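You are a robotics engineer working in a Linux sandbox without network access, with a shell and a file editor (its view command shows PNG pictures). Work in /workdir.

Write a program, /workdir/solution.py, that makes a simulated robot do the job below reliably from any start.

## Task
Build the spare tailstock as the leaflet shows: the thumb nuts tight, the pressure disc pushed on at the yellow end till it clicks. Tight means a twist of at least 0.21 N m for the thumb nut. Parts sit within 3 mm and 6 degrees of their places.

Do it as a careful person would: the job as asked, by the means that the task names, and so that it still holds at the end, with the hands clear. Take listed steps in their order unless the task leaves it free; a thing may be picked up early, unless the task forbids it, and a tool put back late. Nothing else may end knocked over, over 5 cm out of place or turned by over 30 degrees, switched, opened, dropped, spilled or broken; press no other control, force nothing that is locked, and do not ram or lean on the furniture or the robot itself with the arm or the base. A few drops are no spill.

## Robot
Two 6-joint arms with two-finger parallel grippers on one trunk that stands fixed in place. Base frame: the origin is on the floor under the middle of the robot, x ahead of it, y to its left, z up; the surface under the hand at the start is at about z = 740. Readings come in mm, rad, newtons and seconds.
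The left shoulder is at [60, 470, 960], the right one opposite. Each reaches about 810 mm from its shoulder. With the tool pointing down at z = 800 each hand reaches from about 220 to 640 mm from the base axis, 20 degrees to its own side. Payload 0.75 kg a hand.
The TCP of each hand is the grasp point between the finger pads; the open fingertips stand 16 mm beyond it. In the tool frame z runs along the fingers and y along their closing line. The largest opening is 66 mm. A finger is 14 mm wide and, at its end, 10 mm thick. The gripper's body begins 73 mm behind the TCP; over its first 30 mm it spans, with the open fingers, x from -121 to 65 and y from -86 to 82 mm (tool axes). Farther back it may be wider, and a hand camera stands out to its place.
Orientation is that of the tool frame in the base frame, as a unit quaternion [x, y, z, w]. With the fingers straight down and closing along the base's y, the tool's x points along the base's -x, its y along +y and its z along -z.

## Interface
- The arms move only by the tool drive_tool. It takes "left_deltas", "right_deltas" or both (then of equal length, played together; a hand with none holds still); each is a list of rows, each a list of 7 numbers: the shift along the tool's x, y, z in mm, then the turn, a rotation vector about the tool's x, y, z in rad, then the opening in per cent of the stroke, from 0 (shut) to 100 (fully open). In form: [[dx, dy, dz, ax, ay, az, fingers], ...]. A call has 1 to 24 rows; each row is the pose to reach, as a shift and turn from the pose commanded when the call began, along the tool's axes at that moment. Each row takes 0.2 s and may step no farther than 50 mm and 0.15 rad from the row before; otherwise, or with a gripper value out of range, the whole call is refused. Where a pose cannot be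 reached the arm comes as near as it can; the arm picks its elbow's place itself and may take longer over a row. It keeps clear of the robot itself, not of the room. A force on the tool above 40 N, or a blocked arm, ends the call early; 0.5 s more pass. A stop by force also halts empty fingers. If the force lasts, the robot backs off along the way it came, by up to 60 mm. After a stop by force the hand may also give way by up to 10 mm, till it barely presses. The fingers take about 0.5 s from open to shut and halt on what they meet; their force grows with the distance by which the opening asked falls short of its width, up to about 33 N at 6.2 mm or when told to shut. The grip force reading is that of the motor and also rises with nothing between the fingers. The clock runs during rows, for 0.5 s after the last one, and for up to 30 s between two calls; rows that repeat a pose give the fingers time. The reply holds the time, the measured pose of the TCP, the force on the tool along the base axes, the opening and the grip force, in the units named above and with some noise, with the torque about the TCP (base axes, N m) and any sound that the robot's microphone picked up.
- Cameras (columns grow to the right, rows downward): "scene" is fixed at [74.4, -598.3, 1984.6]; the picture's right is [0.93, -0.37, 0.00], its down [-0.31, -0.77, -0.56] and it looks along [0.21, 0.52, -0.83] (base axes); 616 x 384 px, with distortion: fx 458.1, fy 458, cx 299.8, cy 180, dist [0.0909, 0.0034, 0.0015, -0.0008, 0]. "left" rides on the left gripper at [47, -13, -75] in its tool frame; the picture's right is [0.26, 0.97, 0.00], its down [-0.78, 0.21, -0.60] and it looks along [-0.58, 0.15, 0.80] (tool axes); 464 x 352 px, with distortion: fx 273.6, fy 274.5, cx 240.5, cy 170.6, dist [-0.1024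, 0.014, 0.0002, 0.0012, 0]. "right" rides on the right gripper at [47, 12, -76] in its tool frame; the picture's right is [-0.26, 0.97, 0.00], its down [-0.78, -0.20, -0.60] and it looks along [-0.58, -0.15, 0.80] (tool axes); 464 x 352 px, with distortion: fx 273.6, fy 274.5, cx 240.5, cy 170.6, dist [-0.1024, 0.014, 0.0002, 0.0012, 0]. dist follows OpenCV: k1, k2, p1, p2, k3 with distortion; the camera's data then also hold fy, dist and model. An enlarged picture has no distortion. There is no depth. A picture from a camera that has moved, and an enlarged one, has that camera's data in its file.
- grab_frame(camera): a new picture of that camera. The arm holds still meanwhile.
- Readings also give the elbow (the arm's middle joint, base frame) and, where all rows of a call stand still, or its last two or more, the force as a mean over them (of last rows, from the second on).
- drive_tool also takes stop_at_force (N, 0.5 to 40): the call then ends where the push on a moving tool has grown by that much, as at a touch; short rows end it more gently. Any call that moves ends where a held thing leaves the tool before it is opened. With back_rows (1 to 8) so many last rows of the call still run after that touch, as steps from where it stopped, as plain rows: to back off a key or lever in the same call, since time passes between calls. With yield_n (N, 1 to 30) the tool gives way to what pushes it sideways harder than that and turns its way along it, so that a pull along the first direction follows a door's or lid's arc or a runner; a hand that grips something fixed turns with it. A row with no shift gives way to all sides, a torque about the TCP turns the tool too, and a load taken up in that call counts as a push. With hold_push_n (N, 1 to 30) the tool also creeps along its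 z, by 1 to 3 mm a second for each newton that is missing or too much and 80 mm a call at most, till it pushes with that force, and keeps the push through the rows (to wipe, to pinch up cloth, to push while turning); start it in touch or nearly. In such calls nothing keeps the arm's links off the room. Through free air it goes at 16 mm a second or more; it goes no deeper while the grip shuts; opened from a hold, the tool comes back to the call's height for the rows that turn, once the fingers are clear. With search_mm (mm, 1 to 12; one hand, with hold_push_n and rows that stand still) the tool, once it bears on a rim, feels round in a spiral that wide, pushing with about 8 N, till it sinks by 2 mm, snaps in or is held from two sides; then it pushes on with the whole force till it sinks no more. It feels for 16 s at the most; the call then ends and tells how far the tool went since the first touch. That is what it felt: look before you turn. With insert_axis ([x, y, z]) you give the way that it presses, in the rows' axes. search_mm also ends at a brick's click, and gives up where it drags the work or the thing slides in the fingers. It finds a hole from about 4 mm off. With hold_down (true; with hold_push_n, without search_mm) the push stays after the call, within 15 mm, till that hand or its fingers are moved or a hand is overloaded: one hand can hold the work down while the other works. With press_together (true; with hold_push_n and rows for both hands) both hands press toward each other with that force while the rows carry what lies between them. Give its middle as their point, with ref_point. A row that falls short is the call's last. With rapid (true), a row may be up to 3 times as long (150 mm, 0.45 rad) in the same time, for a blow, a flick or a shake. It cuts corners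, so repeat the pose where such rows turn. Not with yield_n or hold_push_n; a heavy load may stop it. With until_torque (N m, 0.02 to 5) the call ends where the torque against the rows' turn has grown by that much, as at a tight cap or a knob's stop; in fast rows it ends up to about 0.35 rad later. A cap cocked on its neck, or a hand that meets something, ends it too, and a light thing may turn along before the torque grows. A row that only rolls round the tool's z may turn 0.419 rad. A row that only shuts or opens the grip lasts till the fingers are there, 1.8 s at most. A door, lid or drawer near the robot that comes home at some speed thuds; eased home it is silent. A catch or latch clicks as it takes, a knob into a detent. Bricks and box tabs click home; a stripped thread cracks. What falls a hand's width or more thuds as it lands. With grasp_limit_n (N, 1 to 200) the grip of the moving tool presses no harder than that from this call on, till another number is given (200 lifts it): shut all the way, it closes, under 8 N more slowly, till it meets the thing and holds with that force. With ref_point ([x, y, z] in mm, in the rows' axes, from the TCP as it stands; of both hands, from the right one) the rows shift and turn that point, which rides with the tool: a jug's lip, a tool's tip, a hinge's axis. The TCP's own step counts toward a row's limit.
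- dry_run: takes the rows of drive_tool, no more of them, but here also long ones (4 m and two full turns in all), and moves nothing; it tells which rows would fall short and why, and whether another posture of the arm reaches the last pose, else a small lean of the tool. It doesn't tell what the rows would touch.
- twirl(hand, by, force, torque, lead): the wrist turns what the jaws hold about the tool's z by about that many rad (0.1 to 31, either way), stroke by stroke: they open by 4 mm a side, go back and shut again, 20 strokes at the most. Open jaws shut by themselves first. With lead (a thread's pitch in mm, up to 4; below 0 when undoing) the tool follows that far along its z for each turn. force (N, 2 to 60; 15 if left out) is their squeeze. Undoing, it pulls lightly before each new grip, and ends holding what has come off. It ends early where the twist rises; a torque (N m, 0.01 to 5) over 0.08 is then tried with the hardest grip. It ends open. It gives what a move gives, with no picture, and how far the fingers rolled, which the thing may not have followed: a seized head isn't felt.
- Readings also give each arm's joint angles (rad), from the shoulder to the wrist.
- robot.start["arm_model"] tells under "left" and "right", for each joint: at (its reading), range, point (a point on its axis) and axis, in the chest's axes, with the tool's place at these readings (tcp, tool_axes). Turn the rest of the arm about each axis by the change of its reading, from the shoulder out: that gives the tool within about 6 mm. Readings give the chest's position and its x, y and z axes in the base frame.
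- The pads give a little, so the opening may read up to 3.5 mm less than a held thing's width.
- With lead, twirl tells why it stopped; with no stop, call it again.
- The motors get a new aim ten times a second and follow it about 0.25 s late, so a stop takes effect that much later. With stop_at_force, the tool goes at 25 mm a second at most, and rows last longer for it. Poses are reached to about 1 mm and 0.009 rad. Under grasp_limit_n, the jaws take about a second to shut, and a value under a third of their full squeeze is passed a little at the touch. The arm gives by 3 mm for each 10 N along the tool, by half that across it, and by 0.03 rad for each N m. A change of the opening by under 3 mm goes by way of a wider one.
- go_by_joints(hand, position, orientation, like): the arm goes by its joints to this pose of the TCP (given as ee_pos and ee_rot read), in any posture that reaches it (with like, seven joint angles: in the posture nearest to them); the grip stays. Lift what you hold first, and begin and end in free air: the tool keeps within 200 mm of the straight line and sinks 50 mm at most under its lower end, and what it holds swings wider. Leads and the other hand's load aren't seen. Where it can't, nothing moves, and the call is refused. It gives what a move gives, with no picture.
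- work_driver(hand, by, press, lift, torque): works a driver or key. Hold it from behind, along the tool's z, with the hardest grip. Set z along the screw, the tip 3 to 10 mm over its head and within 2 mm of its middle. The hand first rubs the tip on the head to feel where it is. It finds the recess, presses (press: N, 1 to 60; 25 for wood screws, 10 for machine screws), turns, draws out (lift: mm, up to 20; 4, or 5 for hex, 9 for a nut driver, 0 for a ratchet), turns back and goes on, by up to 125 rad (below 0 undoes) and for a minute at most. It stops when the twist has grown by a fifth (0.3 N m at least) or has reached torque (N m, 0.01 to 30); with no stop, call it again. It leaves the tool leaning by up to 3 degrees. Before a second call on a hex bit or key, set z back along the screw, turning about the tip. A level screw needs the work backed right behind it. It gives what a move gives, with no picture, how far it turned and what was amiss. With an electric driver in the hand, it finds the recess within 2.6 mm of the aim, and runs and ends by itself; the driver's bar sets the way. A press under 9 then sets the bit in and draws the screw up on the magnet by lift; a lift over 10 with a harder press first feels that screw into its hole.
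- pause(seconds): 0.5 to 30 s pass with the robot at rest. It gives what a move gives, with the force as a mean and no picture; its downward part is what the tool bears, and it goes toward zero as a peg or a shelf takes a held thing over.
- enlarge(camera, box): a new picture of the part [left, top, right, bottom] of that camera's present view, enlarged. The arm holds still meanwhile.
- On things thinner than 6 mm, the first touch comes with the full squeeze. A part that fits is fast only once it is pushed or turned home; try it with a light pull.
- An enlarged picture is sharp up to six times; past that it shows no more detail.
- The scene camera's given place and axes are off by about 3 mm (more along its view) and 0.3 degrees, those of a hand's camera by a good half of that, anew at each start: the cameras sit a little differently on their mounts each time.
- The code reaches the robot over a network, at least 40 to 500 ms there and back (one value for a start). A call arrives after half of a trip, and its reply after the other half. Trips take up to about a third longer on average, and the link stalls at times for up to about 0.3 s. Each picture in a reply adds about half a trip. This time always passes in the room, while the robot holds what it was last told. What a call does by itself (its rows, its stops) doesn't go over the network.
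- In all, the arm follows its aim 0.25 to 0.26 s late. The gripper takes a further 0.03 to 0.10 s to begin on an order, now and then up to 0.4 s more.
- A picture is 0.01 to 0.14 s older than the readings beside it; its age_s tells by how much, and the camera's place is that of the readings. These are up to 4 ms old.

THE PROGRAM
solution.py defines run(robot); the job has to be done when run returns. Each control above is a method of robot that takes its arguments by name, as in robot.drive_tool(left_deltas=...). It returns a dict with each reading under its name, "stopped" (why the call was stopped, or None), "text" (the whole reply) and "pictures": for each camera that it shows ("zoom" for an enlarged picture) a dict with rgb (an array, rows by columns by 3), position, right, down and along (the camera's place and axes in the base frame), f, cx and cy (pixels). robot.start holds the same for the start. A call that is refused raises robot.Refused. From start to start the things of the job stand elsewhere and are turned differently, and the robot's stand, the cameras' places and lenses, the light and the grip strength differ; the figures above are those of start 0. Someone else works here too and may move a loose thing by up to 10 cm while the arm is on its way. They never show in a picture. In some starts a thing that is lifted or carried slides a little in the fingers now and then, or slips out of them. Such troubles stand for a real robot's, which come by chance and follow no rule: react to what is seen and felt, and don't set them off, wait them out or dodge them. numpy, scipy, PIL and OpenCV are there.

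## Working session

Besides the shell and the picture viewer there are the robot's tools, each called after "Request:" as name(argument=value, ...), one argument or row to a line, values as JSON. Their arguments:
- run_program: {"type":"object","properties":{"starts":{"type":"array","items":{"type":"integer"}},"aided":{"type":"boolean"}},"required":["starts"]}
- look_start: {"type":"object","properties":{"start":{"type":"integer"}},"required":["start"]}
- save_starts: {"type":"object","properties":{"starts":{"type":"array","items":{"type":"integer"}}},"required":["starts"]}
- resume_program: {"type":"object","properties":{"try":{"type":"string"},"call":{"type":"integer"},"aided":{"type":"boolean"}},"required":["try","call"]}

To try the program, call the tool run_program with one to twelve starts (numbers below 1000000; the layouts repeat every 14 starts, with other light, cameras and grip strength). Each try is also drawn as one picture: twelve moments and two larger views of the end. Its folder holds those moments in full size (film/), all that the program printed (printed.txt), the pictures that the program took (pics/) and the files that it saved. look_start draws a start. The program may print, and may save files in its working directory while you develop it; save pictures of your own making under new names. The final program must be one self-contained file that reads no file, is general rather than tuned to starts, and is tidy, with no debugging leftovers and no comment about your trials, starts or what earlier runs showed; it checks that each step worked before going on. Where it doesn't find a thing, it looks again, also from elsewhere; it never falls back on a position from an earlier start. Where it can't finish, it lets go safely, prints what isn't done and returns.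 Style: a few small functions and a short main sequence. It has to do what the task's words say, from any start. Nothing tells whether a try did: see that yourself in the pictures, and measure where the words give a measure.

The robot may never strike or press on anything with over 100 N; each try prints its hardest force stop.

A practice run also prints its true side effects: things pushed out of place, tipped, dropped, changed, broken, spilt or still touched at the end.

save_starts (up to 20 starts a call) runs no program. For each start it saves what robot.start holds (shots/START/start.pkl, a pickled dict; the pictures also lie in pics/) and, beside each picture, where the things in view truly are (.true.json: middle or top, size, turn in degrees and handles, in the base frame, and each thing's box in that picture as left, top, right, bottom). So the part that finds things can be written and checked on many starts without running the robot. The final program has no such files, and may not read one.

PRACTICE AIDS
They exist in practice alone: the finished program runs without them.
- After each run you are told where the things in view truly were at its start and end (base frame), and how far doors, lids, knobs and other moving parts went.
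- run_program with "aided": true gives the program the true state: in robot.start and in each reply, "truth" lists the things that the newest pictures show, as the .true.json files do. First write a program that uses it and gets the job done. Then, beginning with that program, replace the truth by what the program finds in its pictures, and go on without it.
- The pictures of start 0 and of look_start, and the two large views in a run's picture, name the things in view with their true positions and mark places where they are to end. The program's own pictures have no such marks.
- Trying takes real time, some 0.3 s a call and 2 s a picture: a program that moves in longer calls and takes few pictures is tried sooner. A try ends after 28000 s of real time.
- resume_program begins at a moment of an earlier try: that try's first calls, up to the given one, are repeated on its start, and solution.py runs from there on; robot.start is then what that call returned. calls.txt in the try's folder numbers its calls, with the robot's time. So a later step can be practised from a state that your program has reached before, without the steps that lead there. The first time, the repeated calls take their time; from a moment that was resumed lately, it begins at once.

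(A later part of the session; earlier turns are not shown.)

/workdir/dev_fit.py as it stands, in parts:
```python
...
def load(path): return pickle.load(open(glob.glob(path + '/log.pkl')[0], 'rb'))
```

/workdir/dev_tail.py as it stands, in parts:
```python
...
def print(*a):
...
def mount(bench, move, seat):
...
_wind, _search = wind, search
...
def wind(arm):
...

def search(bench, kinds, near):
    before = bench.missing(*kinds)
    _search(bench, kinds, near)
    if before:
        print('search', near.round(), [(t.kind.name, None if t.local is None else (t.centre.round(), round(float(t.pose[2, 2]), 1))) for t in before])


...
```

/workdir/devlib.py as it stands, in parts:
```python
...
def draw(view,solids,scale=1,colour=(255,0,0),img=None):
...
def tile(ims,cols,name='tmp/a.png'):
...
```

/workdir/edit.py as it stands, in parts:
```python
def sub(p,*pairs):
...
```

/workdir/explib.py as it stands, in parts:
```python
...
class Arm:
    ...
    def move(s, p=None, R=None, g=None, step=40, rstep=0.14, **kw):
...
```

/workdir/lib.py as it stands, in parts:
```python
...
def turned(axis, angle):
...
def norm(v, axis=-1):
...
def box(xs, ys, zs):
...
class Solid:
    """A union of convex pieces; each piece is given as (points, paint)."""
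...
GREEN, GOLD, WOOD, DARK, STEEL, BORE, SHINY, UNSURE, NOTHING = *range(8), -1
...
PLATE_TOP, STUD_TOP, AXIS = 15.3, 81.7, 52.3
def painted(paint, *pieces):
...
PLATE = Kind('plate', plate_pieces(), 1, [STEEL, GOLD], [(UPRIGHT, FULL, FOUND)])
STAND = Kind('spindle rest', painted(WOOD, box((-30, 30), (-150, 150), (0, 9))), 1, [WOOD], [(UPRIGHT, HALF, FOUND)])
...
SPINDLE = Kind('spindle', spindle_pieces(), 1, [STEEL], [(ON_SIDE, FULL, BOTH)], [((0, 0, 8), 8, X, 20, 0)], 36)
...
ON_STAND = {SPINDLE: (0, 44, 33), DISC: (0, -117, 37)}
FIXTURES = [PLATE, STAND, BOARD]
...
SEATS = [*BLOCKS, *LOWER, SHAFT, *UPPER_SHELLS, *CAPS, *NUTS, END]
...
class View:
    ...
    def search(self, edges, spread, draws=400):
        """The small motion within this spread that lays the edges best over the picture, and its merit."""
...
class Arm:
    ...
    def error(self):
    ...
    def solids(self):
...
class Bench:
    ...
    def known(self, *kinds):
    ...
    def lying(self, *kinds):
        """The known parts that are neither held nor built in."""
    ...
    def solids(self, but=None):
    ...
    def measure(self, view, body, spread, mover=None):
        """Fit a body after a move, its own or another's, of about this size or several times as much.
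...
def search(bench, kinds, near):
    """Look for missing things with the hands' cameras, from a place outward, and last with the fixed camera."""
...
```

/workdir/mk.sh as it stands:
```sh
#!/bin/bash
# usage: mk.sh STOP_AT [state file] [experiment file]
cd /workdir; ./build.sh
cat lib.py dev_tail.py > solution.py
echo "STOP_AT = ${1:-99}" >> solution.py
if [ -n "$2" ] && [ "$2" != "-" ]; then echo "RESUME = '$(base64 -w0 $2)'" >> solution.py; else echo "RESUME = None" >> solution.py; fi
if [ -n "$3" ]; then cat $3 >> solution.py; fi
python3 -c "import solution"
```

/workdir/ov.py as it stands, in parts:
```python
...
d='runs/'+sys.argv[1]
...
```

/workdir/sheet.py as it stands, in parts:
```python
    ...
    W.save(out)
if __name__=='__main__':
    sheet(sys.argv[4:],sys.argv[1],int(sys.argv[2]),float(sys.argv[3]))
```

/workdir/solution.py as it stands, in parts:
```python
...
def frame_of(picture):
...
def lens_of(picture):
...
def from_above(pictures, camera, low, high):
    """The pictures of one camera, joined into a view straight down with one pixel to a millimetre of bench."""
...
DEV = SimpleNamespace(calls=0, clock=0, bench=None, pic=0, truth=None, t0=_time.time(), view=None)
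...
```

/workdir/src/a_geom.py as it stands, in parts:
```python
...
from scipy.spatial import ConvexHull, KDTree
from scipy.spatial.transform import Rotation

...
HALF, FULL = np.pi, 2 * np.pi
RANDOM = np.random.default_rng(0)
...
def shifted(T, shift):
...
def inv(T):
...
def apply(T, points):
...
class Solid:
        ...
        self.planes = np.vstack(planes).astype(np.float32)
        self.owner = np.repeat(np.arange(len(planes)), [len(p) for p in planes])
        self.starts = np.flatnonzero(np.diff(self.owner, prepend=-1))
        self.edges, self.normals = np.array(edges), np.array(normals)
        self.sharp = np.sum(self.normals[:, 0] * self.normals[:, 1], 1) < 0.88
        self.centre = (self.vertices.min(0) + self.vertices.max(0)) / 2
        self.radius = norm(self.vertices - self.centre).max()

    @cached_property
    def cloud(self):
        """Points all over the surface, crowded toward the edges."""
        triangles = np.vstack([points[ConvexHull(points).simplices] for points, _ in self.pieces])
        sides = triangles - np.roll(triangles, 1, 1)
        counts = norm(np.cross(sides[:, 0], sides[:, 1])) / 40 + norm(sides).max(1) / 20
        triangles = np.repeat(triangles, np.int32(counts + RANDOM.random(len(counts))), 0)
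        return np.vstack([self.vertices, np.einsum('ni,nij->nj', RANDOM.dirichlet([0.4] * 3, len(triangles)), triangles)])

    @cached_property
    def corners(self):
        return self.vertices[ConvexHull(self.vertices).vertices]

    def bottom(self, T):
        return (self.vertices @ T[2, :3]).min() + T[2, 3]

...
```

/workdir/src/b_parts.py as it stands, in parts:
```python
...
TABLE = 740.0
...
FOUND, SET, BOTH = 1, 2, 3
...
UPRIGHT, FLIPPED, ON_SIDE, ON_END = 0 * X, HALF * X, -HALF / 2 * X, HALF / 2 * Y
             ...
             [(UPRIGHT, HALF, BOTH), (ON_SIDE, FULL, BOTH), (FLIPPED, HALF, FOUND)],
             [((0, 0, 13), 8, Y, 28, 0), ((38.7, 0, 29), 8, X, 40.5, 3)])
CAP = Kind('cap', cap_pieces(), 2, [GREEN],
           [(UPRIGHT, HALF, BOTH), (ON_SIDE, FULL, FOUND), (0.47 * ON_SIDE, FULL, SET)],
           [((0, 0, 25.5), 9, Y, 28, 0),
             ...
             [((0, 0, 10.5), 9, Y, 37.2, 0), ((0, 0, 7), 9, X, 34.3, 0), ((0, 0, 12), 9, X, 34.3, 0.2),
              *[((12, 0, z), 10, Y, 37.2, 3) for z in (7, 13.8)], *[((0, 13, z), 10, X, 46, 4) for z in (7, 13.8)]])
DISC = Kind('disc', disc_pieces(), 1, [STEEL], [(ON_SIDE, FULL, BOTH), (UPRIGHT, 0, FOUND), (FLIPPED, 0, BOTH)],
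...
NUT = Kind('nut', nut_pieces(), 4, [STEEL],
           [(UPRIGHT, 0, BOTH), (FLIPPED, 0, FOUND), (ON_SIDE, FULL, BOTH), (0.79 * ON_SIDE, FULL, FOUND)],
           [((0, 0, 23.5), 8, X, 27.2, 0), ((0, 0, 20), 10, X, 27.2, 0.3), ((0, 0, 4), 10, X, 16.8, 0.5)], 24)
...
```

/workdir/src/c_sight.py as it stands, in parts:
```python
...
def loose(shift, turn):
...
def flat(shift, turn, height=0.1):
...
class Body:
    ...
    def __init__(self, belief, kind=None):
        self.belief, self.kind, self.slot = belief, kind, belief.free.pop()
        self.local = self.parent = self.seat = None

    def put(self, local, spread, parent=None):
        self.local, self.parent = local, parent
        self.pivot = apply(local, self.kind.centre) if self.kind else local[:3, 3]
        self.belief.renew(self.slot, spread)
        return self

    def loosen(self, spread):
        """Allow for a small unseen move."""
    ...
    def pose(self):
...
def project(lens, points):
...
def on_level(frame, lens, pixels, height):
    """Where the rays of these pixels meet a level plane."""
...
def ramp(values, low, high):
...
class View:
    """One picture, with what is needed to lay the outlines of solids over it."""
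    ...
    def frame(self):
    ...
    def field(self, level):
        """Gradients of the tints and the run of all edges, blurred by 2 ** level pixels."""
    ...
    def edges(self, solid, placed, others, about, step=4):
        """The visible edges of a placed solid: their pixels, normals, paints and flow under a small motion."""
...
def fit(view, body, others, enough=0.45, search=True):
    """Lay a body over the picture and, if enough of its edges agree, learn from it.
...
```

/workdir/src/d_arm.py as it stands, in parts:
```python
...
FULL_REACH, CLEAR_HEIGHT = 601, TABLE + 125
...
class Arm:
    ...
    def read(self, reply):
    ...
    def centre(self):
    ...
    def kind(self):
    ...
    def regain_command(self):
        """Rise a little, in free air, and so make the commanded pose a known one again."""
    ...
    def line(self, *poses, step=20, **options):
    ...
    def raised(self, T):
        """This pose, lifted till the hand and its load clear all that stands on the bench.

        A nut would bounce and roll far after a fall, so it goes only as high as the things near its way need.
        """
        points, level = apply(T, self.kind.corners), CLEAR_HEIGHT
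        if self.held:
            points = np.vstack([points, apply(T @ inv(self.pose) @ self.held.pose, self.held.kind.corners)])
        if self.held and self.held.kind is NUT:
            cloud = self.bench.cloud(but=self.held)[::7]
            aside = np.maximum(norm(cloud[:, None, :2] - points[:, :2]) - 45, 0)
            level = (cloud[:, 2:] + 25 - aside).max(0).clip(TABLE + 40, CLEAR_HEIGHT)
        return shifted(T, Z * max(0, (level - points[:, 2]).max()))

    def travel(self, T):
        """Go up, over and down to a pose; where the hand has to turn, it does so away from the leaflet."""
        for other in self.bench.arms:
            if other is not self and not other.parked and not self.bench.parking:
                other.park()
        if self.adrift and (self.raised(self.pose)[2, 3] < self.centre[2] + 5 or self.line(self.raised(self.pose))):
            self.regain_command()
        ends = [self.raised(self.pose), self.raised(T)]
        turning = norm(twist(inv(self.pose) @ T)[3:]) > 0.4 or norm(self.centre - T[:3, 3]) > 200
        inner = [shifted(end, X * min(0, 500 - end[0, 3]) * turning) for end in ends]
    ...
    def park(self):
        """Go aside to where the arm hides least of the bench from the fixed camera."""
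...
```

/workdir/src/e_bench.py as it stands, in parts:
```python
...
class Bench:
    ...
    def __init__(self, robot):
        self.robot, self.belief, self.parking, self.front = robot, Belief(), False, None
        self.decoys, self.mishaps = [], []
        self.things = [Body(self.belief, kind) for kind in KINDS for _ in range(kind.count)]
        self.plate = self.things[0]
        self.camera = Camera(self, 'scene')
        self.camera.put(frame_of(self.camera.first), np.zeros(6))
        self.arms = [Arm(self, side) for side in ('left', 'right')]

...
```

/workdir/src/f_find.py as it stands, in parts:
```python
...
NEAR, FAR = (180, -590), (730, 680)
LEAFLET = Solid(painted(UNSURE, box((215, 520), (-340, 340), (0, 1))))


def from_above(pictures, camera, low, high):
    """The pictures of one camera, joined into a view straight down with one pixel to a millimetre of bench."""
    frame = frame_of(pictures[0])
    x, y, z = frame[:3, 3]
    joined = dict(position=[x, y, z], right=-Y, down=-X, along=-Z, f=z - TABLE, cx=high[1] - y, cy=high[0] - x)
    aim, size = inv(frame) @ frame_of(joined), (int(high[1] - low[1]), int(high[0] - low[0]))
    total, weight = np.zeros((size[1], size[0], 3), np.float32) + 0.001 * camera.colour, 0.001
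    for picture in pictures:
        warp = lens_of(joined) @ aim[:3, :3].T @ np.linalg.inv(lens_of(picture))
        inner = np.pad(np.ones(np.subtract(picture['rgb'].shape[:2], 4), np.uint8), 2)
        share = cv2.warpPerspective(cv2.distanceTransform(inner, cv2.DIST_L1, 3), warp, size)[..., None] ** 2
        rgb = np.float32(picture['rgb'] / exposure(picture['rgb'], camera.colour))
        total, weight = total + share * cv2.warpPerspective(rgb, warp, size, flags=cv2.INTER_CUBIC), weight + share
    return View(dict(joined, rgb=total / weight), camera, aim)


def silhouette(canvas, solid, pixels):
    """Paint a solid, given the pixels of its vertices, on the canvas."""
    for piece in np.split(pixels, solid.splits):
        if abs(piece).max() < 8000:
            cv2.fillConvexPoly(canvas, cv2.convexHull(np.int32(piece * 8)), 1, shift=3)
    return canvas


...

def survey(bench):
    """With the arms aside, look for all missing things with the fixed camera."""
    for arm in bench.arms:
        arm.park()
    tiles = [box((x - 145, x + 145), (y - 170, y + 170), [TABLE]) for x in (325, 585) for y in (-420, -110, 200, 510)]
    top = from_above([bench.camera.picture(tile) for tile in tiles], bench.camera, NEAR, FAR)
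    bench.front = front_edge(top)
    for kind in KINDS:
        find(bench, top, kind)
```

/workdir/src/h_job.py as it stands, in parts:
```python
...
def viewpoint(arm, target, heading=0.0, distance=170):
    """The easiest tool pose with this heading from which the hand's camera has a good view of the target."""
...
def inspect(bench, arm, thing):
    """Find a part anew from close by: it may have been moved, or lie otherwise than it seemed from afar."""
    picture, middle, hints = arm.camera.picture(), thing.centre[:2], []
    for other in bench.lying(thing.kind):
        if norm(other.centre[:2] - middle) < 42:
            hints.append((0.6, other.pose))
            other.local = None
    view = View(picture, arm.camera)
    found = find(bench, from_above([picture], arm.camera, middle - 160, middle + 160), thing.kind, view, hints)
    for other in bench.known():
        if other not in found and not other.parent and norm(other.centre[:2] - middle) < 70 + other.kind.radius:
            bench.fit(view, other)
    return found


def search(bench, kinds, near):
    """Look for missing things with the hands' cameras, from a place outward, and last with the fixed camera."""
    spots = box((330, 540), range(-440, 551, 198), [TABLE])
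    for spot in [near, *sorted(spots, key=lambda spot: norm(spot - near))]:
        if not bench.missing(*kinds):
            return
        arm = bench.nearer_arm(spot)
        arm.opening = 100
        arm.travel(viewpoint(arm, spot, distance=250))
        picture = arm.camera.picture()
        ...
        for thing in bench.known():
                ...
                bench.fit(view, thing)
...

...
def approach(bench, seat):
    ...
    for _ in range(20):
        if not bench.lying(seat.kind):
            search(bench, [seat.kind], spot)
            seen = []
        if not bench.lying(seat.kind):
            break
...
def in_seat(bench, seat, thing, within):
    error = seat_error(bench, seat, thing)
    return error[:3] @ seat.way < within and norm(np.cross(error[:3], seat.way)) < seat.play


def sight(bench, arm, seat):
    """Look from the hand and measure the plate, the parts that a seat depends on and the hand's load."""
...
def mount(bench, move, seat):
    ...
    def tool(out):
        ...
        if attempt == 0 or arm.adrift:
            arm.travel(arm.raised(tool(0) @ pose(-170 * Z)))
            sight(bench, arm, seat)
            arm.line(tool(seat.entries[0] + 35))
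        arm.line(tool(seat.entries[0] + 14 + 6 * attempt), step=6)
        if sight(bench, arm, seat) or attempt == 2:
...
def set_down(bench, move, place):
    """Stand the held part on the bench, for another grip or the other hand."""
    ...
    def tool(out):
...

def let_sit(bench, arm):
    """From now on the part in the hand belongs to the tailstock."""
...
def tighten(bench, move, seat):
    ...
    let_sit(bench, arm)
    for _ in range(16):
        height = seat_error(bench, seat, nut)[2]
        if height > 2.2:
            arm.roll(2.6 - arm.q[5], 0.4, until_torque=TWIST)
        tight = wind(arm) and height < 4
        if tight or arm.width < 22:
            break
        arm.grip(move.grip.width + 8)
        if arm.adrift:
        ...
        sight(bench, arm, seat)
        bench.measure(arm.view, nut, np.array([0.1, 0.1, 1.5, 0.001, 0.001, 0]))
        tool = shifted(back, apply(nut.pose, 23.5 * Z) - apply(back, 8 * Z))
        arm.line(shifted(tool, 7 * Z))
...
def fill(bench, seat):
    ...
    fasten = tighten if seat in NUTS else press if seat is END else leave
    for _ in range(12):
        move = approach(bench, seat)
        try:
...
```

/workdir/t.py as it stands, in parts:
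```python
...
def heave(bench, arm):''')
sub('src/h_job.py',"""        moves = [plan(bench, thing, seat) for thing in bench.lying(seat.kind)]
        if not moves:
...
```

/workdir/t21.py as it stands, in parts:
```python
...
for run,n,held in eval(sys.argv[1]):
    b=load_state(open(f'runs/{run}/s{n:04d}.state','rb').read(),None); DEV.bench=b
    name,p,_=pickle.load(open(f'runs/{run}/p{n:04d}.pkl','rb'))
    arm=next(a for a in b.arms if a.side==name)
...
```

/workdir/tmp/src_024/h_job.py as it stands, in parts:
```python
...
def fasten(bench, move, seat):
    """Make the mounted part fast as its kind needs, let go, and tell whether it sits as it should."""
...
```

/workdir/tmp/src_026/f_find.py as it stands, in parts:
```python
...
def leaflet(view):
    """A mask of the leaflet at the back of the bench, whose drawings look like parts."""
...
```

View /workdir/tmp/a.png

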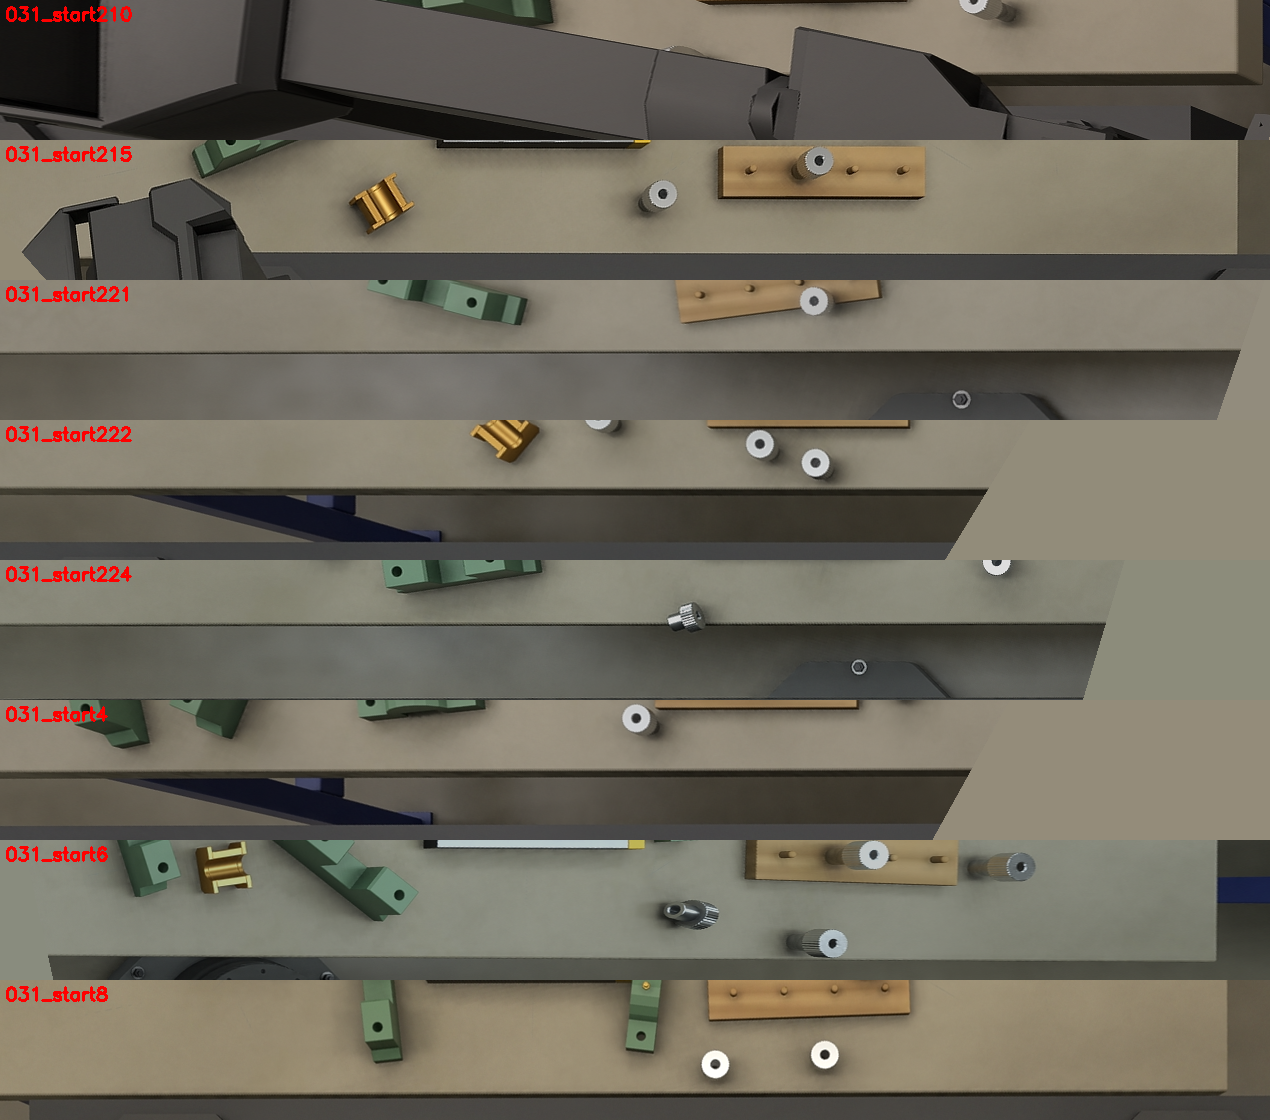

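```bash
cd /workdir; python3 ov.py 031_start8 52 57 62 64; cat > t36.py <<'E'
import re,glob,sys,numpy as np
from collections import defaultdict
D=defaultdict(list)
for f in glob.glob('runs/026*/log.txt')+glob.glob('runs/031*/log.txt'):
    seat=None; on=False
    for l in open(f):
        m=re.search(r'===== (\d+)',l)
        if m: seat=int(m[1])
        if '] take ' in l: direct='relay None' in l; on=False
        if 'taken True' in l and direct: on=True; calls=[]
        m=re.match(r'\[(\d+) .*fit plate ([\d.]+)/(\d+) moved \[(.*)\] ([\d.]+)',l)
        if on and m:
            c=int(m[1])
            if c not in calls:
                calls.append(c)
                if len(calls)<=2: D[seat,len(calls)].append([float(m[2]),int(m[3]),np.linalg.norm([float(x) for x in m[4].split()])])
        if 'mounted' in l or 'SLIPPED' in l: on=False
for k in sorted(D):
    a=np.array(D[k]); print(k,len(a),'share %.2f/%.2f'%(np.median(a[:,0]),a[:,0].min()),'edges %d/%d'%(np.median(a[:,1]),a[:,1].min()),'moved %.1f/%.1f'%(np.median(a[:,2]),a[:,2].max()))
E
python3 t36.py
```

```text
Traceback (most recent call last):
  File "/workdir/t36.py", line 18, in <module>
    for k in sorted(D):
             ~~~~~~^^^
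TypeError: '<' not supported between instances of 'NoneType' and 'int'
```

View /workdir/tmp/a.png

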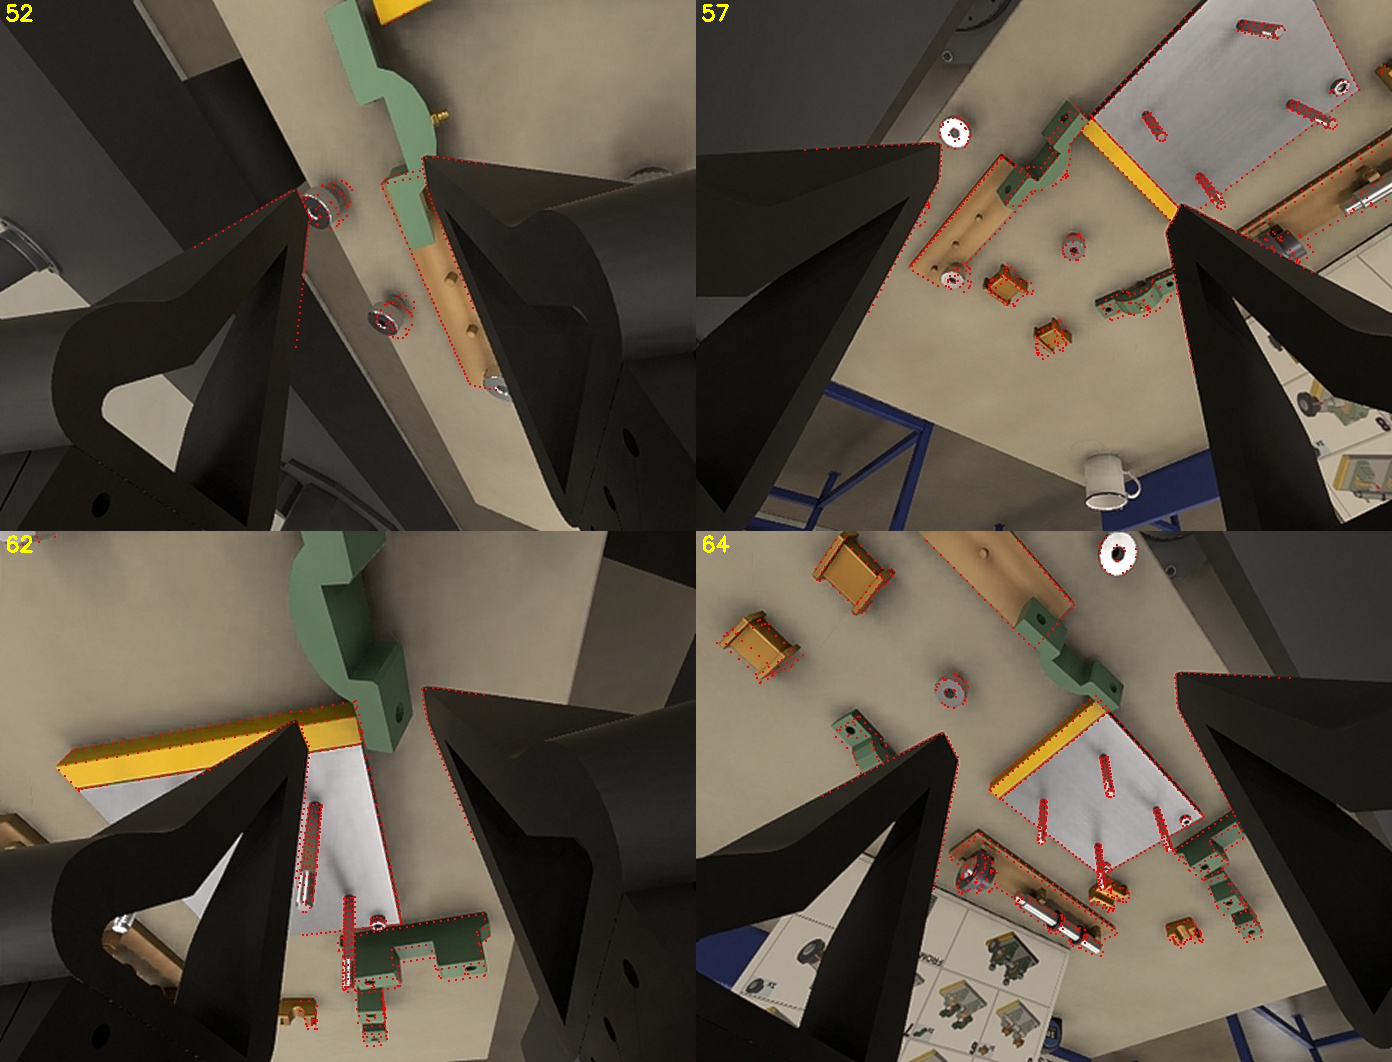

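```bash
cd /workdir; sed -i 's/seat=None; on=False/seat=-1; on=False/' t36.py; python3 t36.py; cat e7.py; python3 - <<'E'
import json,glob
f=sorted(glob.glob('shots/0/**/*.true.json',recursive=True))[0]
d=json.load(open(f)); print(f); 
for t in (d if isinstance(d,list) else d.get('things',d))[:22]: print({k:v for k,v in t.items() if k not in('box','handles')})
E
```

```text
(-1, 1) 5 share 0.78/0.00 edges 154/0 moved 0.9/1.7
(-1, 2) 5 share 0.81/0.80 edges 187/29 moved 0.8/1.1
(0, 1) 17 share 0.85/0.79 edges 137/28 moved 0.9/2.3
(0, 2) 17 share 0.81/0.74 edges 122/16 moved 1.3/2.3
(1, 1) 16 share 0.84/0.81 edges 87/52 moved 0.9/1.6
(1, 2) 16 share 0.86/0.78 edges 43/36 moved 1.1/1.7
(2, 1) 16 share 0.85/0.81 edges 125/78 moved 0.7/2.0
(2, 2) 16 share 0.84/0.81 edges 103/84 moved 0.8/1.4
(3, 1) 16 share 0.85/0.77 edges 110/90 moved 1.0/2.6
(3, 2) 16 share 0.81/0.77 edges 59/34 moved 0.6/1.4
(4, 1) 16 share 0.85/0.77 edges 65/44 moved 0.9/1.8
(4, 2) 16 share 0.81/0.00 edges 62/0 moved 0.8/1.8
(5, 1) 19 share 0.85/0.77 edges 84/65 moved 1.2/1.7
(5, 2) 19 share 0.83/0.77 edges 138/59 moved 1.0/1.5
(6, 1) 16 share 0.84/0.83 edges 70/56 moved 0.8/2.0
(6, 2) 16 share 0.81/0.77 edges 76/66 moved 0.8/2.5
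(7, 1) 15 share 0.84/0.77 edges 50/23 moved 1.2/2.3
(7, 2) 15 share 0.84/0.72 edges 58/23 moved 0.6/1.6
(8, 1) 15 share 0.83/0.62 edges 49/17 moved 1.0/1.3
(8, 2) 15 share 0.84/0.80 edges 31/24 moved 0.8/2.2
(9, 1) 15 share 0.86/0.81 edges 59/57 moved 0.8/1.9
(9, 2) 15 share 0.85/0.82 edges 75/46 moved 0.5/1.1
(10, 1) 13 share 0.85/0.82 edges 79/74 moved 0.7/2.2
(10, 2) 13 share 0.86/0.83 edges 63/40 moved 0.6/1.2
(11, 1) 19 share 0.84/0.82 edges 83/60 moved 0.6/2.0
(11, 2) 19 share 0.84/0.81 edges 108/58 moved 0.6/1.3
(12, 1) 8 share 0.86/0.78 edges 123/103 moved 0.7/1.4
(12, 2) 8 share 0.86/0.84 edges 153/115 moved 0.6/1.1
(13, 1) 8 share 0.73/0.68 edges 140/100 moved 0.6/1.2
(13, 2) 8 share 0.82/0.62 edges 68/22 moved 1.0/1.4


def tip_cap(robot):
    bench = Bench(robot)
    prepare(bench)
    seat = CAPS[0]
    for round_ in range(3):
        move = approach(bench, seat)
        if not grasp(bench, move):
            continue
        lift(bench, move.arm)
        arm = move.arm
        tilt = pose(turn=0.66 * ON_SIDE) @ pose(-CAP.centre)
        tilt = shifted(tilt, Z * (TABLE + 32 - CAP.bottom(tilt)))
        places = [pose(move.origin[:3, 3] * [1, 1, 0], Z * h) @ tilt @ s for h in np.arange(0, FULL, 0.2) for s in CAP.symmetries]
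        costs = strain(arm, np.array([P @ inv(move.thing.pose) @ arm.pose for P in places]), 40, 0.15)
        print('EXP tip', costs.min())
        if costs.min() > 100:
            set_down(bench, move, move.relay @ move.end if move.relay is not None else move.origin)
            continue
        set_down(bench, move, places[costs.argmin()])
        cap = move.thing
        hidden = [(o, o.pose) for o in bench.lying(CAP) if o is not cap]
        for o, T in hidden:
            o.put(inv(bench.plate.pose) @ T, loose(1, 0.01), bench.plate)
        for leg in range(4):
            move = approach(bench, seat)
            print('EXP now', move.thing.pose[2, 2].round(2), move.grip.width)
            if move.thing.pose[2, 2] > 0.95:
                break
            if grasp(bench, move):
                lift(bench, move.arm)
                set_down(bench, move, move.relay @ move.end if move.relay is not None else move.origin)
    for arm in bench.arms:
        arm.park()


def EXPERIMENT(robot):
    at = np.array(robot.start['pictures']['scene']['position'])
    if min(norm(at - p) for p in ([-11, -539, 1764], [263, 908, 1461], [-74, 0, 2116])) < 5:
        tip_cap(robot)
    else:
        _run(robot)Traceback (most recent call last):
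  File "<stdin>", line 2, in <module>
IndexError: list index out of range
```

```bash
cd /workdir; cp -r src tmp/src_031; cat edit.py; cat > tmp/ed.py <<'E'
from edit import sub
sub('src/b_parts.py',
"""[((0, 0, 13), 8, Y, 28, 0), ((38.7, 0, 29), 8, X, 40.5, 3)])""",
"""[((0, 0, 13), 8, Y, 28, 0), *[((x, 0, 29), 8, X, 40.5, 3) for x in (-38.7, 38.7)]])""",
"""[(UPRIGHT, HALF, BOTH), (ON_SIDE, FULL, FOUND), (0.47 * ON_SIDE, FULL, SET)],""",
"""[(UPRIGHT, HALF, BOTH), (ON_SIDE, FULL, FOUND), (0.47 * ON_SIDE, FULL, SET), (ON_END / 2, FULL, SET)],""",
"""              *[((12, 0, z), 10, Y, 37.2, 3) for z in (7, 13.8)], *[((0, 13, z), 10, X, 46, 4) for z in (7, 13.8)]])""",
"""              *[((x, 0, z), 10, Y, 37.2, 3) for x in (-12, 12) for z in (7, 13.8)],
              *[((0, y, z), 10, X, 46, 4) for y in (-13, 13) for z in (7, 13.8)]])""")
sub('src/a_geom.py' if 'def corners' in open('src/a_geom.py').read() else 'src/b_parts.py',
"""    def bottom(self, T):""",
"""    @cached_property
    def samples(self):
        return np.vstack([self.corners, RANDOM.permutation(self.cloud)[:80]])

    def bottom(self, T):""")
sub('src/d_arm.py',
'''        """This pose, lifted till the hand and its load clear all that stands on the bench.

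        A nut would bounce and roll far after a fall, so it goes only as high as the things near its way need.
        """
        points, level = apply(T, self.kind.corners), CLEAR_HEIGHT
        if self.held:
            points = np.vstack([points, apply(T @ inv(self.pose) @ self.held.pose, self.held.kind.corners)])
        if self.held and self.held.kind is NUT:
            cloud = self.bench.cloud(but=self.held)[::7]
            aside = np.maximum(norm(cloud[:, None, :2] - points[:, :2]) - 45, 0)
            level = (cloud[:, 2:] + 25 - aside).max(0).clip(TABLE + 40, CLEAR_HEIGHT)
        return shifted(T, Z * max(0, (level - points[:, 2]).max()))

    def travel(self, T):
        """Go up, over and down to a pose; where the hand has to turn, it does so away from the leaflet."""
        for other in self.bench.arms:
            if other is not self and not other.parked and not self.bench.parking:
                other.park()
        if self.adrift and (self.raised(self.pose)[2, 3] < self.centre[2] + 5 or self.line(self.raised(self.pose))):
            self.regain_command()
        ends = [self.raised(self.pose), self.raised(T)]
''',
'''        """This pose, lifted till the hand clears all that stands on the bench.

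        A part would tumble and roll far after a high fall, so it goes only as high as the things near it need.
        """
        points, level = apply(T, self.kind.vertices), CLEAR_HEIGHT
        if self.held:
            points = np.vstack([points, apply(T @ inv(self.pose) @ self.held.pose, self.held.kind.samples)])
            cloud = self.bench.cloud(but=self.held)[::7]
            ground = (cloud[:, 2:] - np.maximum(cdist(cloud[:, :2], points[:, :2]) - 45, 0)).max(0)
            level = np.minimum(ground.clip(TABLE + 20) + 22 + 40 * self.mass, CLEAR_HEIGHT)
        return shifted(T, Z * max(0, (level - points[:, 2]).max()))

    def travel(self, T):
        """Go to a pose with the other arm out of the way; after a stop, try once more, higher up."""
        for other in self.bench.arms:
            if other is not self and not other.parked and not self.bench.parking:
                other.park()
        return self.cross(T, 0) or self.cross(T, 40)

    def cross(self, T, extra):
        """Go up, over and down to a pose; where the hand has to turn, it does so away from the leaflet."""
        if self.adrift and (self.raised(self.pose)[2, 3] < self.centre[2] + 5 or self.line(self.raised(self.pose))):
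            self.regain_command()
        ends = [shifted(self.raised(end), extra * Z) for end in (self.pose, T)]
''')
sub('src/a_geom.py', "from scipy.spatial.transform import Rotation", "from scipy.spatial.distance import cdist\nfrom scipy.spatial.transform import Rotation")
sub('src/e_bench.py', "self.decoys, self.mishaps = [], []", "self.decoys, self.mishaps, self.upset = [], [], set()")
E
python3 tmp/ed.py; grep -n "def corners" src/*
```

```text
def sub(p,*pairs):
    p='/workdir/'+p
    s=open(p).read()
    for a,b in zip(pairs[::2],pairs[1::2]):
        assert s.count(a)==1,(p,a,s.count(a))
        s=s.replace(a,b)
    open(p,'w').write(s)
src/a_geom.py:120:    def corners(self):
```

```bash
cd /workdir; cat > tmp/ed.py <<'E'
from edit import sub
s=open('src/f_find.py').read()
a=s.index('def silhouette('); b=s.index('def survey(')
new='''def silhouette(canvas, solid, pixels, paints=range(8)):
    """Draw a solid, or its pieces of some paints, on the canvas, given the pixels of its vertices."""
    for piece, paint in zip(np.split(pixels, solid.splits), solid.paints):
        if paint in paints and abs(piece).max() < 8000:
            cv2.fillConvexPoly(canvas, cv2.convexHull(np.int32(piece * 8)), 1, shift=3)
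    return canvas


def covered(view, solids, paints=range(8)):
    """The pixels that show these placed solids, with a margin."""
    canvas = np.zeros(view.light.shape, np.float32)
    for solid, placed in solids:
        silhouette(canvas, solid, view.pixels(apply(placed, solid.vertices)), paints)
    return cv2.dilate(canvas, np.ones((5, 5)))


def evidence_for(bench, view, kind):
    """How much each pixel looks like the kind, leaving out the floor and the things already known.

    Far behind the plate it counts less, as the leaflet's drawings look like parts. On the plate, steel shows by its edges.
    """
    steel = np.max([ramp(view.cool, 0.08, 0.16), ramp(view.light, 0.15, 0.3), 0.5 * ramp(view.light, -0.1, -0.4)], 0)
    evidence = np.max([steel if paint == STEEL else view.tints[..., paint] for paint in kind.colours], 0)
    plates = [(PLATE, plate.pose) for plate in bench.known(PLATE)]
    evidence *= 1 - 0.65 * covered(view, [(LEAFLET, pose(T[:3, 3])) for _, T in plates])
    if STEEL not in kind.colours:
        return evidence * (1 - covered(view, bench.solids(), [*kind.colours, UNSURE]))
    evidence *= 1 - covered(view, plates)
    if kind in bench.upset:
        busy = ramp(cv2.blur(norm(view.field(0)[0][..., 8:]), (7, 7)), 0.04, 0.12)
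        evidence += busy * covered(view, [(PLATE_FACE, bench.plate.pose)]) * (1 - covered(view, plates, [SHINY]))
    edge = view.pixels(np.array([bench.front - 25 * (view.camera is not bench.camera), 0, TABLE]))
    evidence[max(int(edge[1]), 0):] = 0
    return evidence * (1 - covered(view, [entry for entry in bench.solids() if entry[0] not in FIXTURES]))


def blobs(kind, evidence, count):
    """The middles of the likeliest blobs of the kind's size."""
    smooth = cv2.blur(cv2.blur(evidence, (kind.girth,) * 2), (int(kind.radius),) * 2)
    smooth -= cv2.blur(evidence, (int(4 * kind.radius),) * 2)
    for _ in range(count):
        _, strength, _, seed = cv2.minMaxLoc(smooth)
        if strength > 0.06:
            yield seed
        cv2.circle(smooth, seed, int(1.2 * kind.radius), 0, -1)


def matcher(view, kind, evidence):
    """A function that tells how well the kind's silhouette suits the evidence, and the pose nearby where it does best."""
    shrink = 1 + kind.girth // 14 + (kind.radius > 50)
    small = cv2.resize(evidence, None, None, 1 / shrink, 1 / shrink, cv2.INTER_AREA)
    back, reach = inv(view.frame), int((0.4 * kind.radius + 6) / shrink)

    def match(placed):
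        pixels = (project(view.lens, apply(back @ placed, kind.vertices)).clip(-300, 1500) + 0.5) / shrink - 0.5
        corner = np.int32(pixels.min(0)) - 2
        size = np.int32(pixels.max(0)) + 4 - corner
        mask = silhouette(np.zeros(size[::-1], np.float32), kind, pixels - corner)
        around = cv2.warpAffine(small, np.c_[np.eye(2), reach - corner], (size + 2 * reach).tolist())
        _, score, _, at = cv2.minMaxLoc(cv2.matchTemplate(around, mask, cv2.TM_CCOEFF))
        scale = shrink * apply(back @ placed, kind.centre)[2] / view.lens[0, 0]
        return score / mask.var() / mask.size, shifted(placed, scale * np.array([reach - at[1], reach - at[0], 0]))

    return match


def settled(fixtures, kind, placed):
    """The same pose, at the height of the bench or of the fixture that it is over."""
    middle, lift = apply(placed, kind.centre), 0
    for fixture, back in fixtures:
        if kind not in FIXTURES and (abs(apply(back, middle)[:2]) < fixture.vertices.max(0)[:2]).all():
            lift = PLATE_TOP if fixture is PLATE else 18 if kind is SPINDLE else 9
    return shifted(placed, Z * (TABLE + lift - kind.bottom(placed)))


def level_guesses(fixtures, view, kind, seed, match):
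    """The poses on a level surface that suit a blob best, with their scores."""
    found = []
    for lie, span in kind.lies:
        spot = on_level(view.frame, view.lens, [seed], apply(lie, kind.centre)[2])[0] * [1, 1, 0]
        headings = np.arange(0, max(span - 1e-3, 1e-3), HALF / (6 + 2 * int(kind.radius / 12)))
        tries = [match(settled(fixtures, kind, pose(spot, Z * heading) @ lie)) for heading in headings]
        found += [(score, settled(fixtures, kind, placed)) for i, (score, placed) in enumerate(tries)
                  if score >= max(tries[i - 1][0], tries[(i + 1) % len(tries)][0])]
    least = max(0.2, max(score for score, _ in found) * (0.5 if kind is NUT else 0.75))
    return [(score, placed, False) for score, placed in found if score > least]


def cells(points):
    return tuple(np.moveaxis(np.int32((points[..., :2] + [0, 700]) / 2).clip(0, [399, 699]), -1, 0))


def terrain(cloud):
    """The height of the bench and of all that stands on it, without thin pins."""
    ground = np.full((400, 700), TABLE)
    np.maximum.at(ground, cells(cloud), cloud[:, 2])
    return cv2.erode(cv2.dilate(ground, np.ones((5, 5))), np.ones((9, 9)))


def odd_guesses(ground, view, kind, seed, match):
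    """The poses at any tilt, resting on whatever is there, that suit a blob best, with their scores."""
    eye = view.frame[:3, 3]
    heights = np.linspace(TABLE, min(TABLE + 110, (TABLE + eye[2]) / 2), 45)[:, None]

    def tried(placed, turn):
        middle = apply(placed, kind.centre)
        placed = pose(turn=turn) @ shifted(placed, -middle)
        middles = eye + (middle - eye) * (heights - eye[2]) / (middle[2] - eye[2])
        points = middles[:, None] + apply(placed, kind.samples)
        free = np.r_[False, (points[:, :, 2] > ground[cells(points)] - 2).all(1)[:-1], True]
        return match(shifted(placed, middles[RANDOM.choice(np.flatnonzero(free[1:] > free[:-1]))]))

    start = pose(on_level(view.frame, view.lens, [seed], TABLE)[0] - kind.centre)
    tries = [tried(start, turn) for turn in Rotation.from_quat(RANDOM.normal(size=(400, 4))).as_rotvec()]
    for best in sorted(tries, key=lambda entry: -entry[0])[:14]:
        for stir in np.geomspace(0.3, 0.08, 24):
            best = max(best, tried(best[1], stir * RANDOM.normal(size=3)), key=lambda entry: entry[0])
        if best[0] > 0.25:
            yield *best, True


def guesses(bench, fixtures, view, kind):
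    """Poses at which a missing thing may be, as (score, pose, whether it lies oddly); a fallen one may lie anyhow."""
    evidence = evidence_for(bench, view, kind)
    match, seeds = matcher(view, kind, evidence), list(blobs(kind, evidence, 2 * len(bench.missing(kind)) + 2))
    for (fixture, back), turn in product(fixtures, (0, HALF)):
        if fixture is STAND and kind in ON_STAND:
            yield 0.45, inv(back) @ turned(Z, turn) @ pose(ON_STAND[kind], ON_SIDE), False
    for seed in seeds:
        yield from level_guesses(fixtures, view, kind, seed, match)
    if kind in bench.upset:
        ground, seat = terrain(bench.cloud()), next(seat for seat in SEATS if not seat.thing)
        for seed in seeds[:3]:
            yield from odd_guesses(ground, view, kind, seed, match)
        for out in (0, *seat.entries) if seat.kind is kind else ():
            placed = bench.plate.pose @ shifted(seat.pose, out * seat.way)
            yield match(placed)[0] + 0.3, placed, True


def find(bench, top, kind, view=None, hints=()):
    """Look for the missing things of a kind in a view from above; a finer view of the same moment may judge."""
    missing = bench.missing(kind)
    view, others, ranked, found = view or top, bench.solids(), [], []
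    fixtures = [(thing.kind, inv(thing.pose)) for thing in bench.known(*FIXTURES)]
    for score, placed, odd in [*hints, *guesses(bench, fixtures, top, kind)] if missing else []:
        trial = fit(view, missing[0].put(placed, loose(4, 0.15) if odd else flat(5, 0.15, 0.5)), others, enough=2)
        missing[0].local, middle = None, apply(trial.pose, kind.centre)
        doubt = sum(norm(spot - middle) < 30 for spot in bench.decoys) / 6 + (middle[0] < bench.front - 20) + odd / 10
        ranked.append((trial.share + score / 2 - doubt, trial.pose, middle, odd))
    for merit, placed, middle, odd in sorted(ranked, key=lambda entry: -entry[0]):
        taken = any(norm(thing.centre - middle) < 15 if thing.parent
                    else norm(top.pixels(thing.centre) - top.pixels(middle)) < 25 for thing in bench.known(kind))
        if missing and merit > (0.68 if kind in FIXTURES else 0.8) and not taken:
            thing, resting = missing.pop(0), settled(fixtures, kind, placed)
            thing.put(placed if odd or placed[2, 3] > resting[2, 3] + 6 else resting, flat(7, 0.03, 0.3)).odd = odd
            found.append(thing)
            if view is not top:
                thing.loosen(loose(5, 0.1) if odd else flat(20, 0.2, 0))
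                bench.fit(view, thing, enough=0, search=False)
    return found


def front_edge(top):
    """The x at which the bench ends toward the robot, or drops out of sight."""
    shown = top.shown[-120:]
    floor = (shown & (top.light[-120:] > -0.2)).sum(1) < 0.15 * shown.sum(1)
    return NEAR[0] + 120 - int(np.r_[floor, True].argmax())


'''
open('src/f_find.py','w').write(s[:a]+new+s[b:])
sub('src/f_find.py',"""(0, 1))))
""","""(0, 1))))
PLATE_FACE = Solid(painted(STEEL, box((-74, 74), (-82, 94), (PLATE_TOP - 1, PLATE_TOP))))
""","""    return View(dict(joined, rgb=total / weight), camera, aim)
""","""    top = View(dict(joined, rgb=total / weight), camera, aim)
    top.shown = weight[..., 0] > 0.01
    return top
""")
sub('src/c_sight.py',"self.local = self.parent = self.seat = None","self.local, self.parent, self.odd = None, None, False",
"self.local, self.parent = local, parent","self.local, self.parent, self.odd = local, parent, False")
sub('src/h_job.py',"hints.append((0.6, other.pose))","hints.append((0.6, other.pose, other.odd))",
'def search(bench, kinds, near):','def search(bench, kinds, near, heading=0.0):',
'viewpoint(arm, spot, distance=250)','viewpoint(arm, spot, heading, 250)',
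"""        if not bench.lying(seat.kind):
            search(bench, [seat.kind], spot)
            seen = []
""","""        for heading in (0.8, -0.8, 0):
            if not bench.lying(seat.kind):
                bench.upset.add(seat.kind)
                search(bench, [seat.kind], spot, heading)
                seen = []
""",
"""    return error[:3] @ seat.way < within and norm(np.cross(error[:3], seat.way)) < seat.play
""","""    return error[:3] @ seat.way < within and norm(np.cross(error[:3], seat.way)) < seat.play and norm(error[3:]) < 0.25
""",
"""            arm.travel(arm.raised(tool(0) @ pose(-170 * Z)))
            sight(bench, arm, seat)
            arm.line(tool(seat.entries[0] + 35))
""","""            arm.travel(tool(seat.entries[0] + 35))
            sight(bench, arm, seat)
""",
"""        tight = wind(arm) and height < 4
        if tight or arm.width < 22:
            break
""","""        tight, empty = wind(arm) and height < 4, arm.width < 22
        if tight:
            break
""",
"""        bench.measure(arm.view, nut, np.array([0.1, 0.1, 1.5, 0.001, 0.001, 0]))
""","""        if not bench.measure(arm.view, nut, np.array([0.1, 0.1, 1.5, 0.001, 0.001, 0])) and empty:
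            break
""",
"""def let_sit(""",'''def deliver(bench, move, seat):
    """Take the held part where the move says, unless it is on its seat already; tells whether it is there."""
    if in_seat(bench, seat, move.thing, seat.home):
        return True
    lift(bench, move.arm)
    if move.relay is None and mount(bench, move, seat):
        return True
    set_down(bench, move, move.origin if move.relay is None else move.relay @ move.end)
    return False


def let_sit(''',
"""                continue
            lift(bench, move.arm)
            if move.relay is not None:
                set_down(bench, move, move.relay @ move.end)
            elif not mount(bench, move, seat):
                set_down(bench, move, move.origin)
            elif fasten(bench, move, seat):
                seat.thing = move.thing
                return
            else:
                move.thing.put(move.thing.pose, loose(2, 0.03))
        except Slipped:
""","""            elif deliver(bench, move, seat):
                if fasten(bench, move, seat):
                    seat.thing = move.thing
                    return
                move.thing.put(move.thing.pose, loose(2, 0.03)).odd = True
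                bench.upset.add(seat.kind)
        except Slipped:
            bench.upset.add(seat.kind)
""",
"    for _ in range(12):\n        move = approach","    for _ in range(16):\n        move = approach")
sub('dev_tail.py',"def search(bench, kinds, near):\n    before = bench.missing(*kinds)\n    _search(bench, kinds, near)","def search(bench, kinds, near, heading=0.0):\n    before = bench.missing(*kinds)\n    _search(bench, kinds, near, heading)")
E
python3 tmp/ed.py; ./mk.sh; grep -n "\.seat\b" src/*.py; sed -n '/^def fill/,/^def prepare/p' src/h_job.py
```

```text
def fill(bench, seat):
    """Bring a part to a seat and make it fast."""
    fasten = tighten if seat in NUTS else press if seat is END else leave
    for _ in range(16):
        move = approach(bench, seat)
        try:
            if not grasp(bench, move):
                bench.mishaps.append(move.origin @ move.pick)
            elif deliver(bench, move, seat):
                if fasten(bench, move, seat):
                    seat.thing = move.thing
                    return
                move.thing.put(move.thing.pose, loose(2, 0.03)).odd = True
                bench.upset.add(seat.kind)
        except Slipped:
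            bench.upset.add(seat.kind)
            move.arm.held = move.thing.local = move.thing.parent = None
            search(bench, [seat.kind], move.arm.centre * [1, 1, 0] + TABLE * Z)
        except bench.robot.Refused:
            if move.arm.held:
                set_down(bench, move, move.origin)
    raise Trouble('it does not go into its place')


def prepare(bench):
```

```bash
cd /workdir; export OMP_NUM_THREADS=1 OPENBLAS_NUM_THREADS=1; cat > t37.py <<'E'
"""replay find on a stored hand view: run kind n1 n2 ...  (all lying things of the kind near the view are forgotten)"""
import sys
from devlib import *
import solution as S
S.print=lambda *a:None
def replay(run,kname,n,forget=True,upset=True,verbose=True):
    kind=getattr(S,kname)
    b=load(f'runs/{run}/s{n:04d}.state'); side,p,truth=pickle.load(open(f'runs/{run}/p{n:04d}.pkl','rb'))
    S.DEV.bench=b
    if not hasattr(b,'upset'):
        b.upset=set()
        for t in b.things: t.odd=False
    if upset: b.upset.add(kind)
    b.decoys=[]; arm=b.arms[side=='right']
    spot=S.on_level(S.frame_of(p),S.lens_of(p),[[232,150]],TABLE)[0]
    if forget is True:
        for t in b.lying(kind):
            if norm(t.centre-spot)<200: t.local=None
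    if not b.missing(kind):
        if not b.lying(kind): return None
        far=max(b.lying(kind),key=lambda t:norm(t.centre-spot)); far.local=None
    view,top=S.View(p,arm.camera),S.from_above([p],arm.camera,spot[:2]-190,spot[:2]+190)
    log=[]; f0=S.fit; g0=S.guesses; ideas=[]
    def g(*a):
        for x in g0(*a): ideas.append(x); yield x
    def f(view,body,others,enough=.45,search=True):
        r=f0(view,body,others,enough,search)
        if enough==2: log.append(r)
        return r
    ev=S.evidence_for(b,top,kind)
    S.fit,S.guesses=f,g; t0=time.time()
    found=S.find(b,top,kind,view); S.fit,S.guesses=f0,g0
    R=sorted([(r.share+i[0]/2-i[2]/10,r.share,r.seen,i[0],i[2],apply(r.pose,kind.centre).round(),r.pose[2,:3].round(2)) for r,i in zip(log,ideas)],key=lambda x:-x[0])
    if verbose:
        print(run,n,len(ideas),'ideas %.1fs'%(time.time()-t0),'found',[(t.centre.round(),t.odd) for t in found])
        for x in R[:verbose+3]: print('    %.2f share %.2f/%d score %.2f %s'%x[:5],*x[5:])
    return b,view,top,ev,found,R,truth
if __name__=='__main__':
    ims=[]
    for n in sys.argv[3:]:
        b,view,top,ev,found,R,truth=replay(sys.argv[1],sys.argv[2],int(n))
        ims+= [draw(view,[(t.kind,t.pose) for t in found]), np.uint8(np.dstack([ev.clip(0,1)*255]*3)*.6+top.rgb.clip(0,255)*.4)]
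    tile(ims,4)
E
python3 t37.py 031_start8 CAP 52 57 62 64
```

```text
031_start8 52 32 ideas 4.6s found [(array([309.,   1., 758.]), True)]
    1.08 share 0.78/94 score 0.81 True [309.   1. 758.] [ 0.15 -0.89 -0.44]
    1.01 share 0.78/96 score 0.68 True [307.   1. 758.] [-0.15  0.85 -0.5 ]
    1.00 share 0.79/99 score 0.63 True [312.   2. 762.] [ 0.1  -0.89 -0.44]
    0.99 share 0.69/131 score 0.80 True [308.   1. 758.] [ 0.15 -0.87 -0.46]
031_start8 57 50 ideas 6.9s found [(array([310.,   0., 758.]), True)]
    1.16 share 0.84/68 score 0.85 True [310.  -0. 758.] [ 0.16 -0.88 -0.45]
    1.14 share 0.84/69 score 0.81 True [310.  -0. 758.] [ 0.16 -0.88 -0.45]
    1.12 share 0.80/74 score 0.83 True [308.   3. 765.] [ 0.15 -0.88 -0.44]
    1.11 share 0.80/76 score 0.82 True [310.   1. 758.] [-0.15  0.88 -0.45]
031_start8 62 35 ideas 5.4s found [(array([310.,   1., 759.]), True)]
    1.04 share 0.80/123 score 0.67 True [310.   1. 759.] [ 0.14 -0.88 -0.45]
    1.02 share 0.79/125 score 0.67 True [310.   1. 758.] [ 0.14 -0.88 -0.45]
    0.67 share 0.35/131 score 0.64 False [318.   6. 754.] [ 0. -1. -0.]
    0.56 share 0.34/152 score 0.64 True [311.   0. 760.] [0.02 0.82 0.58]
031_start8 64 33 ideas 5.6s found [(array([310.,  -0., 761.]), True)]
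    1.12 share 0.79/80 score 0.86 True [309.  -1. 763.] [ 0.14 -0.88 -0.45]
    1.12 share 0.78/79 score 0.87 True [310.  -0. 761.] [-0.14  0.88 -0.45]
    1.11 share 0.78/76 score 0.86 True [310.   0. 760.] [-0.14  0.88 -0.45]
    1.11 share 0.79/80 score 0.83 True [308.  -2. 769.] [-0.15  0.88 -0.45]
```

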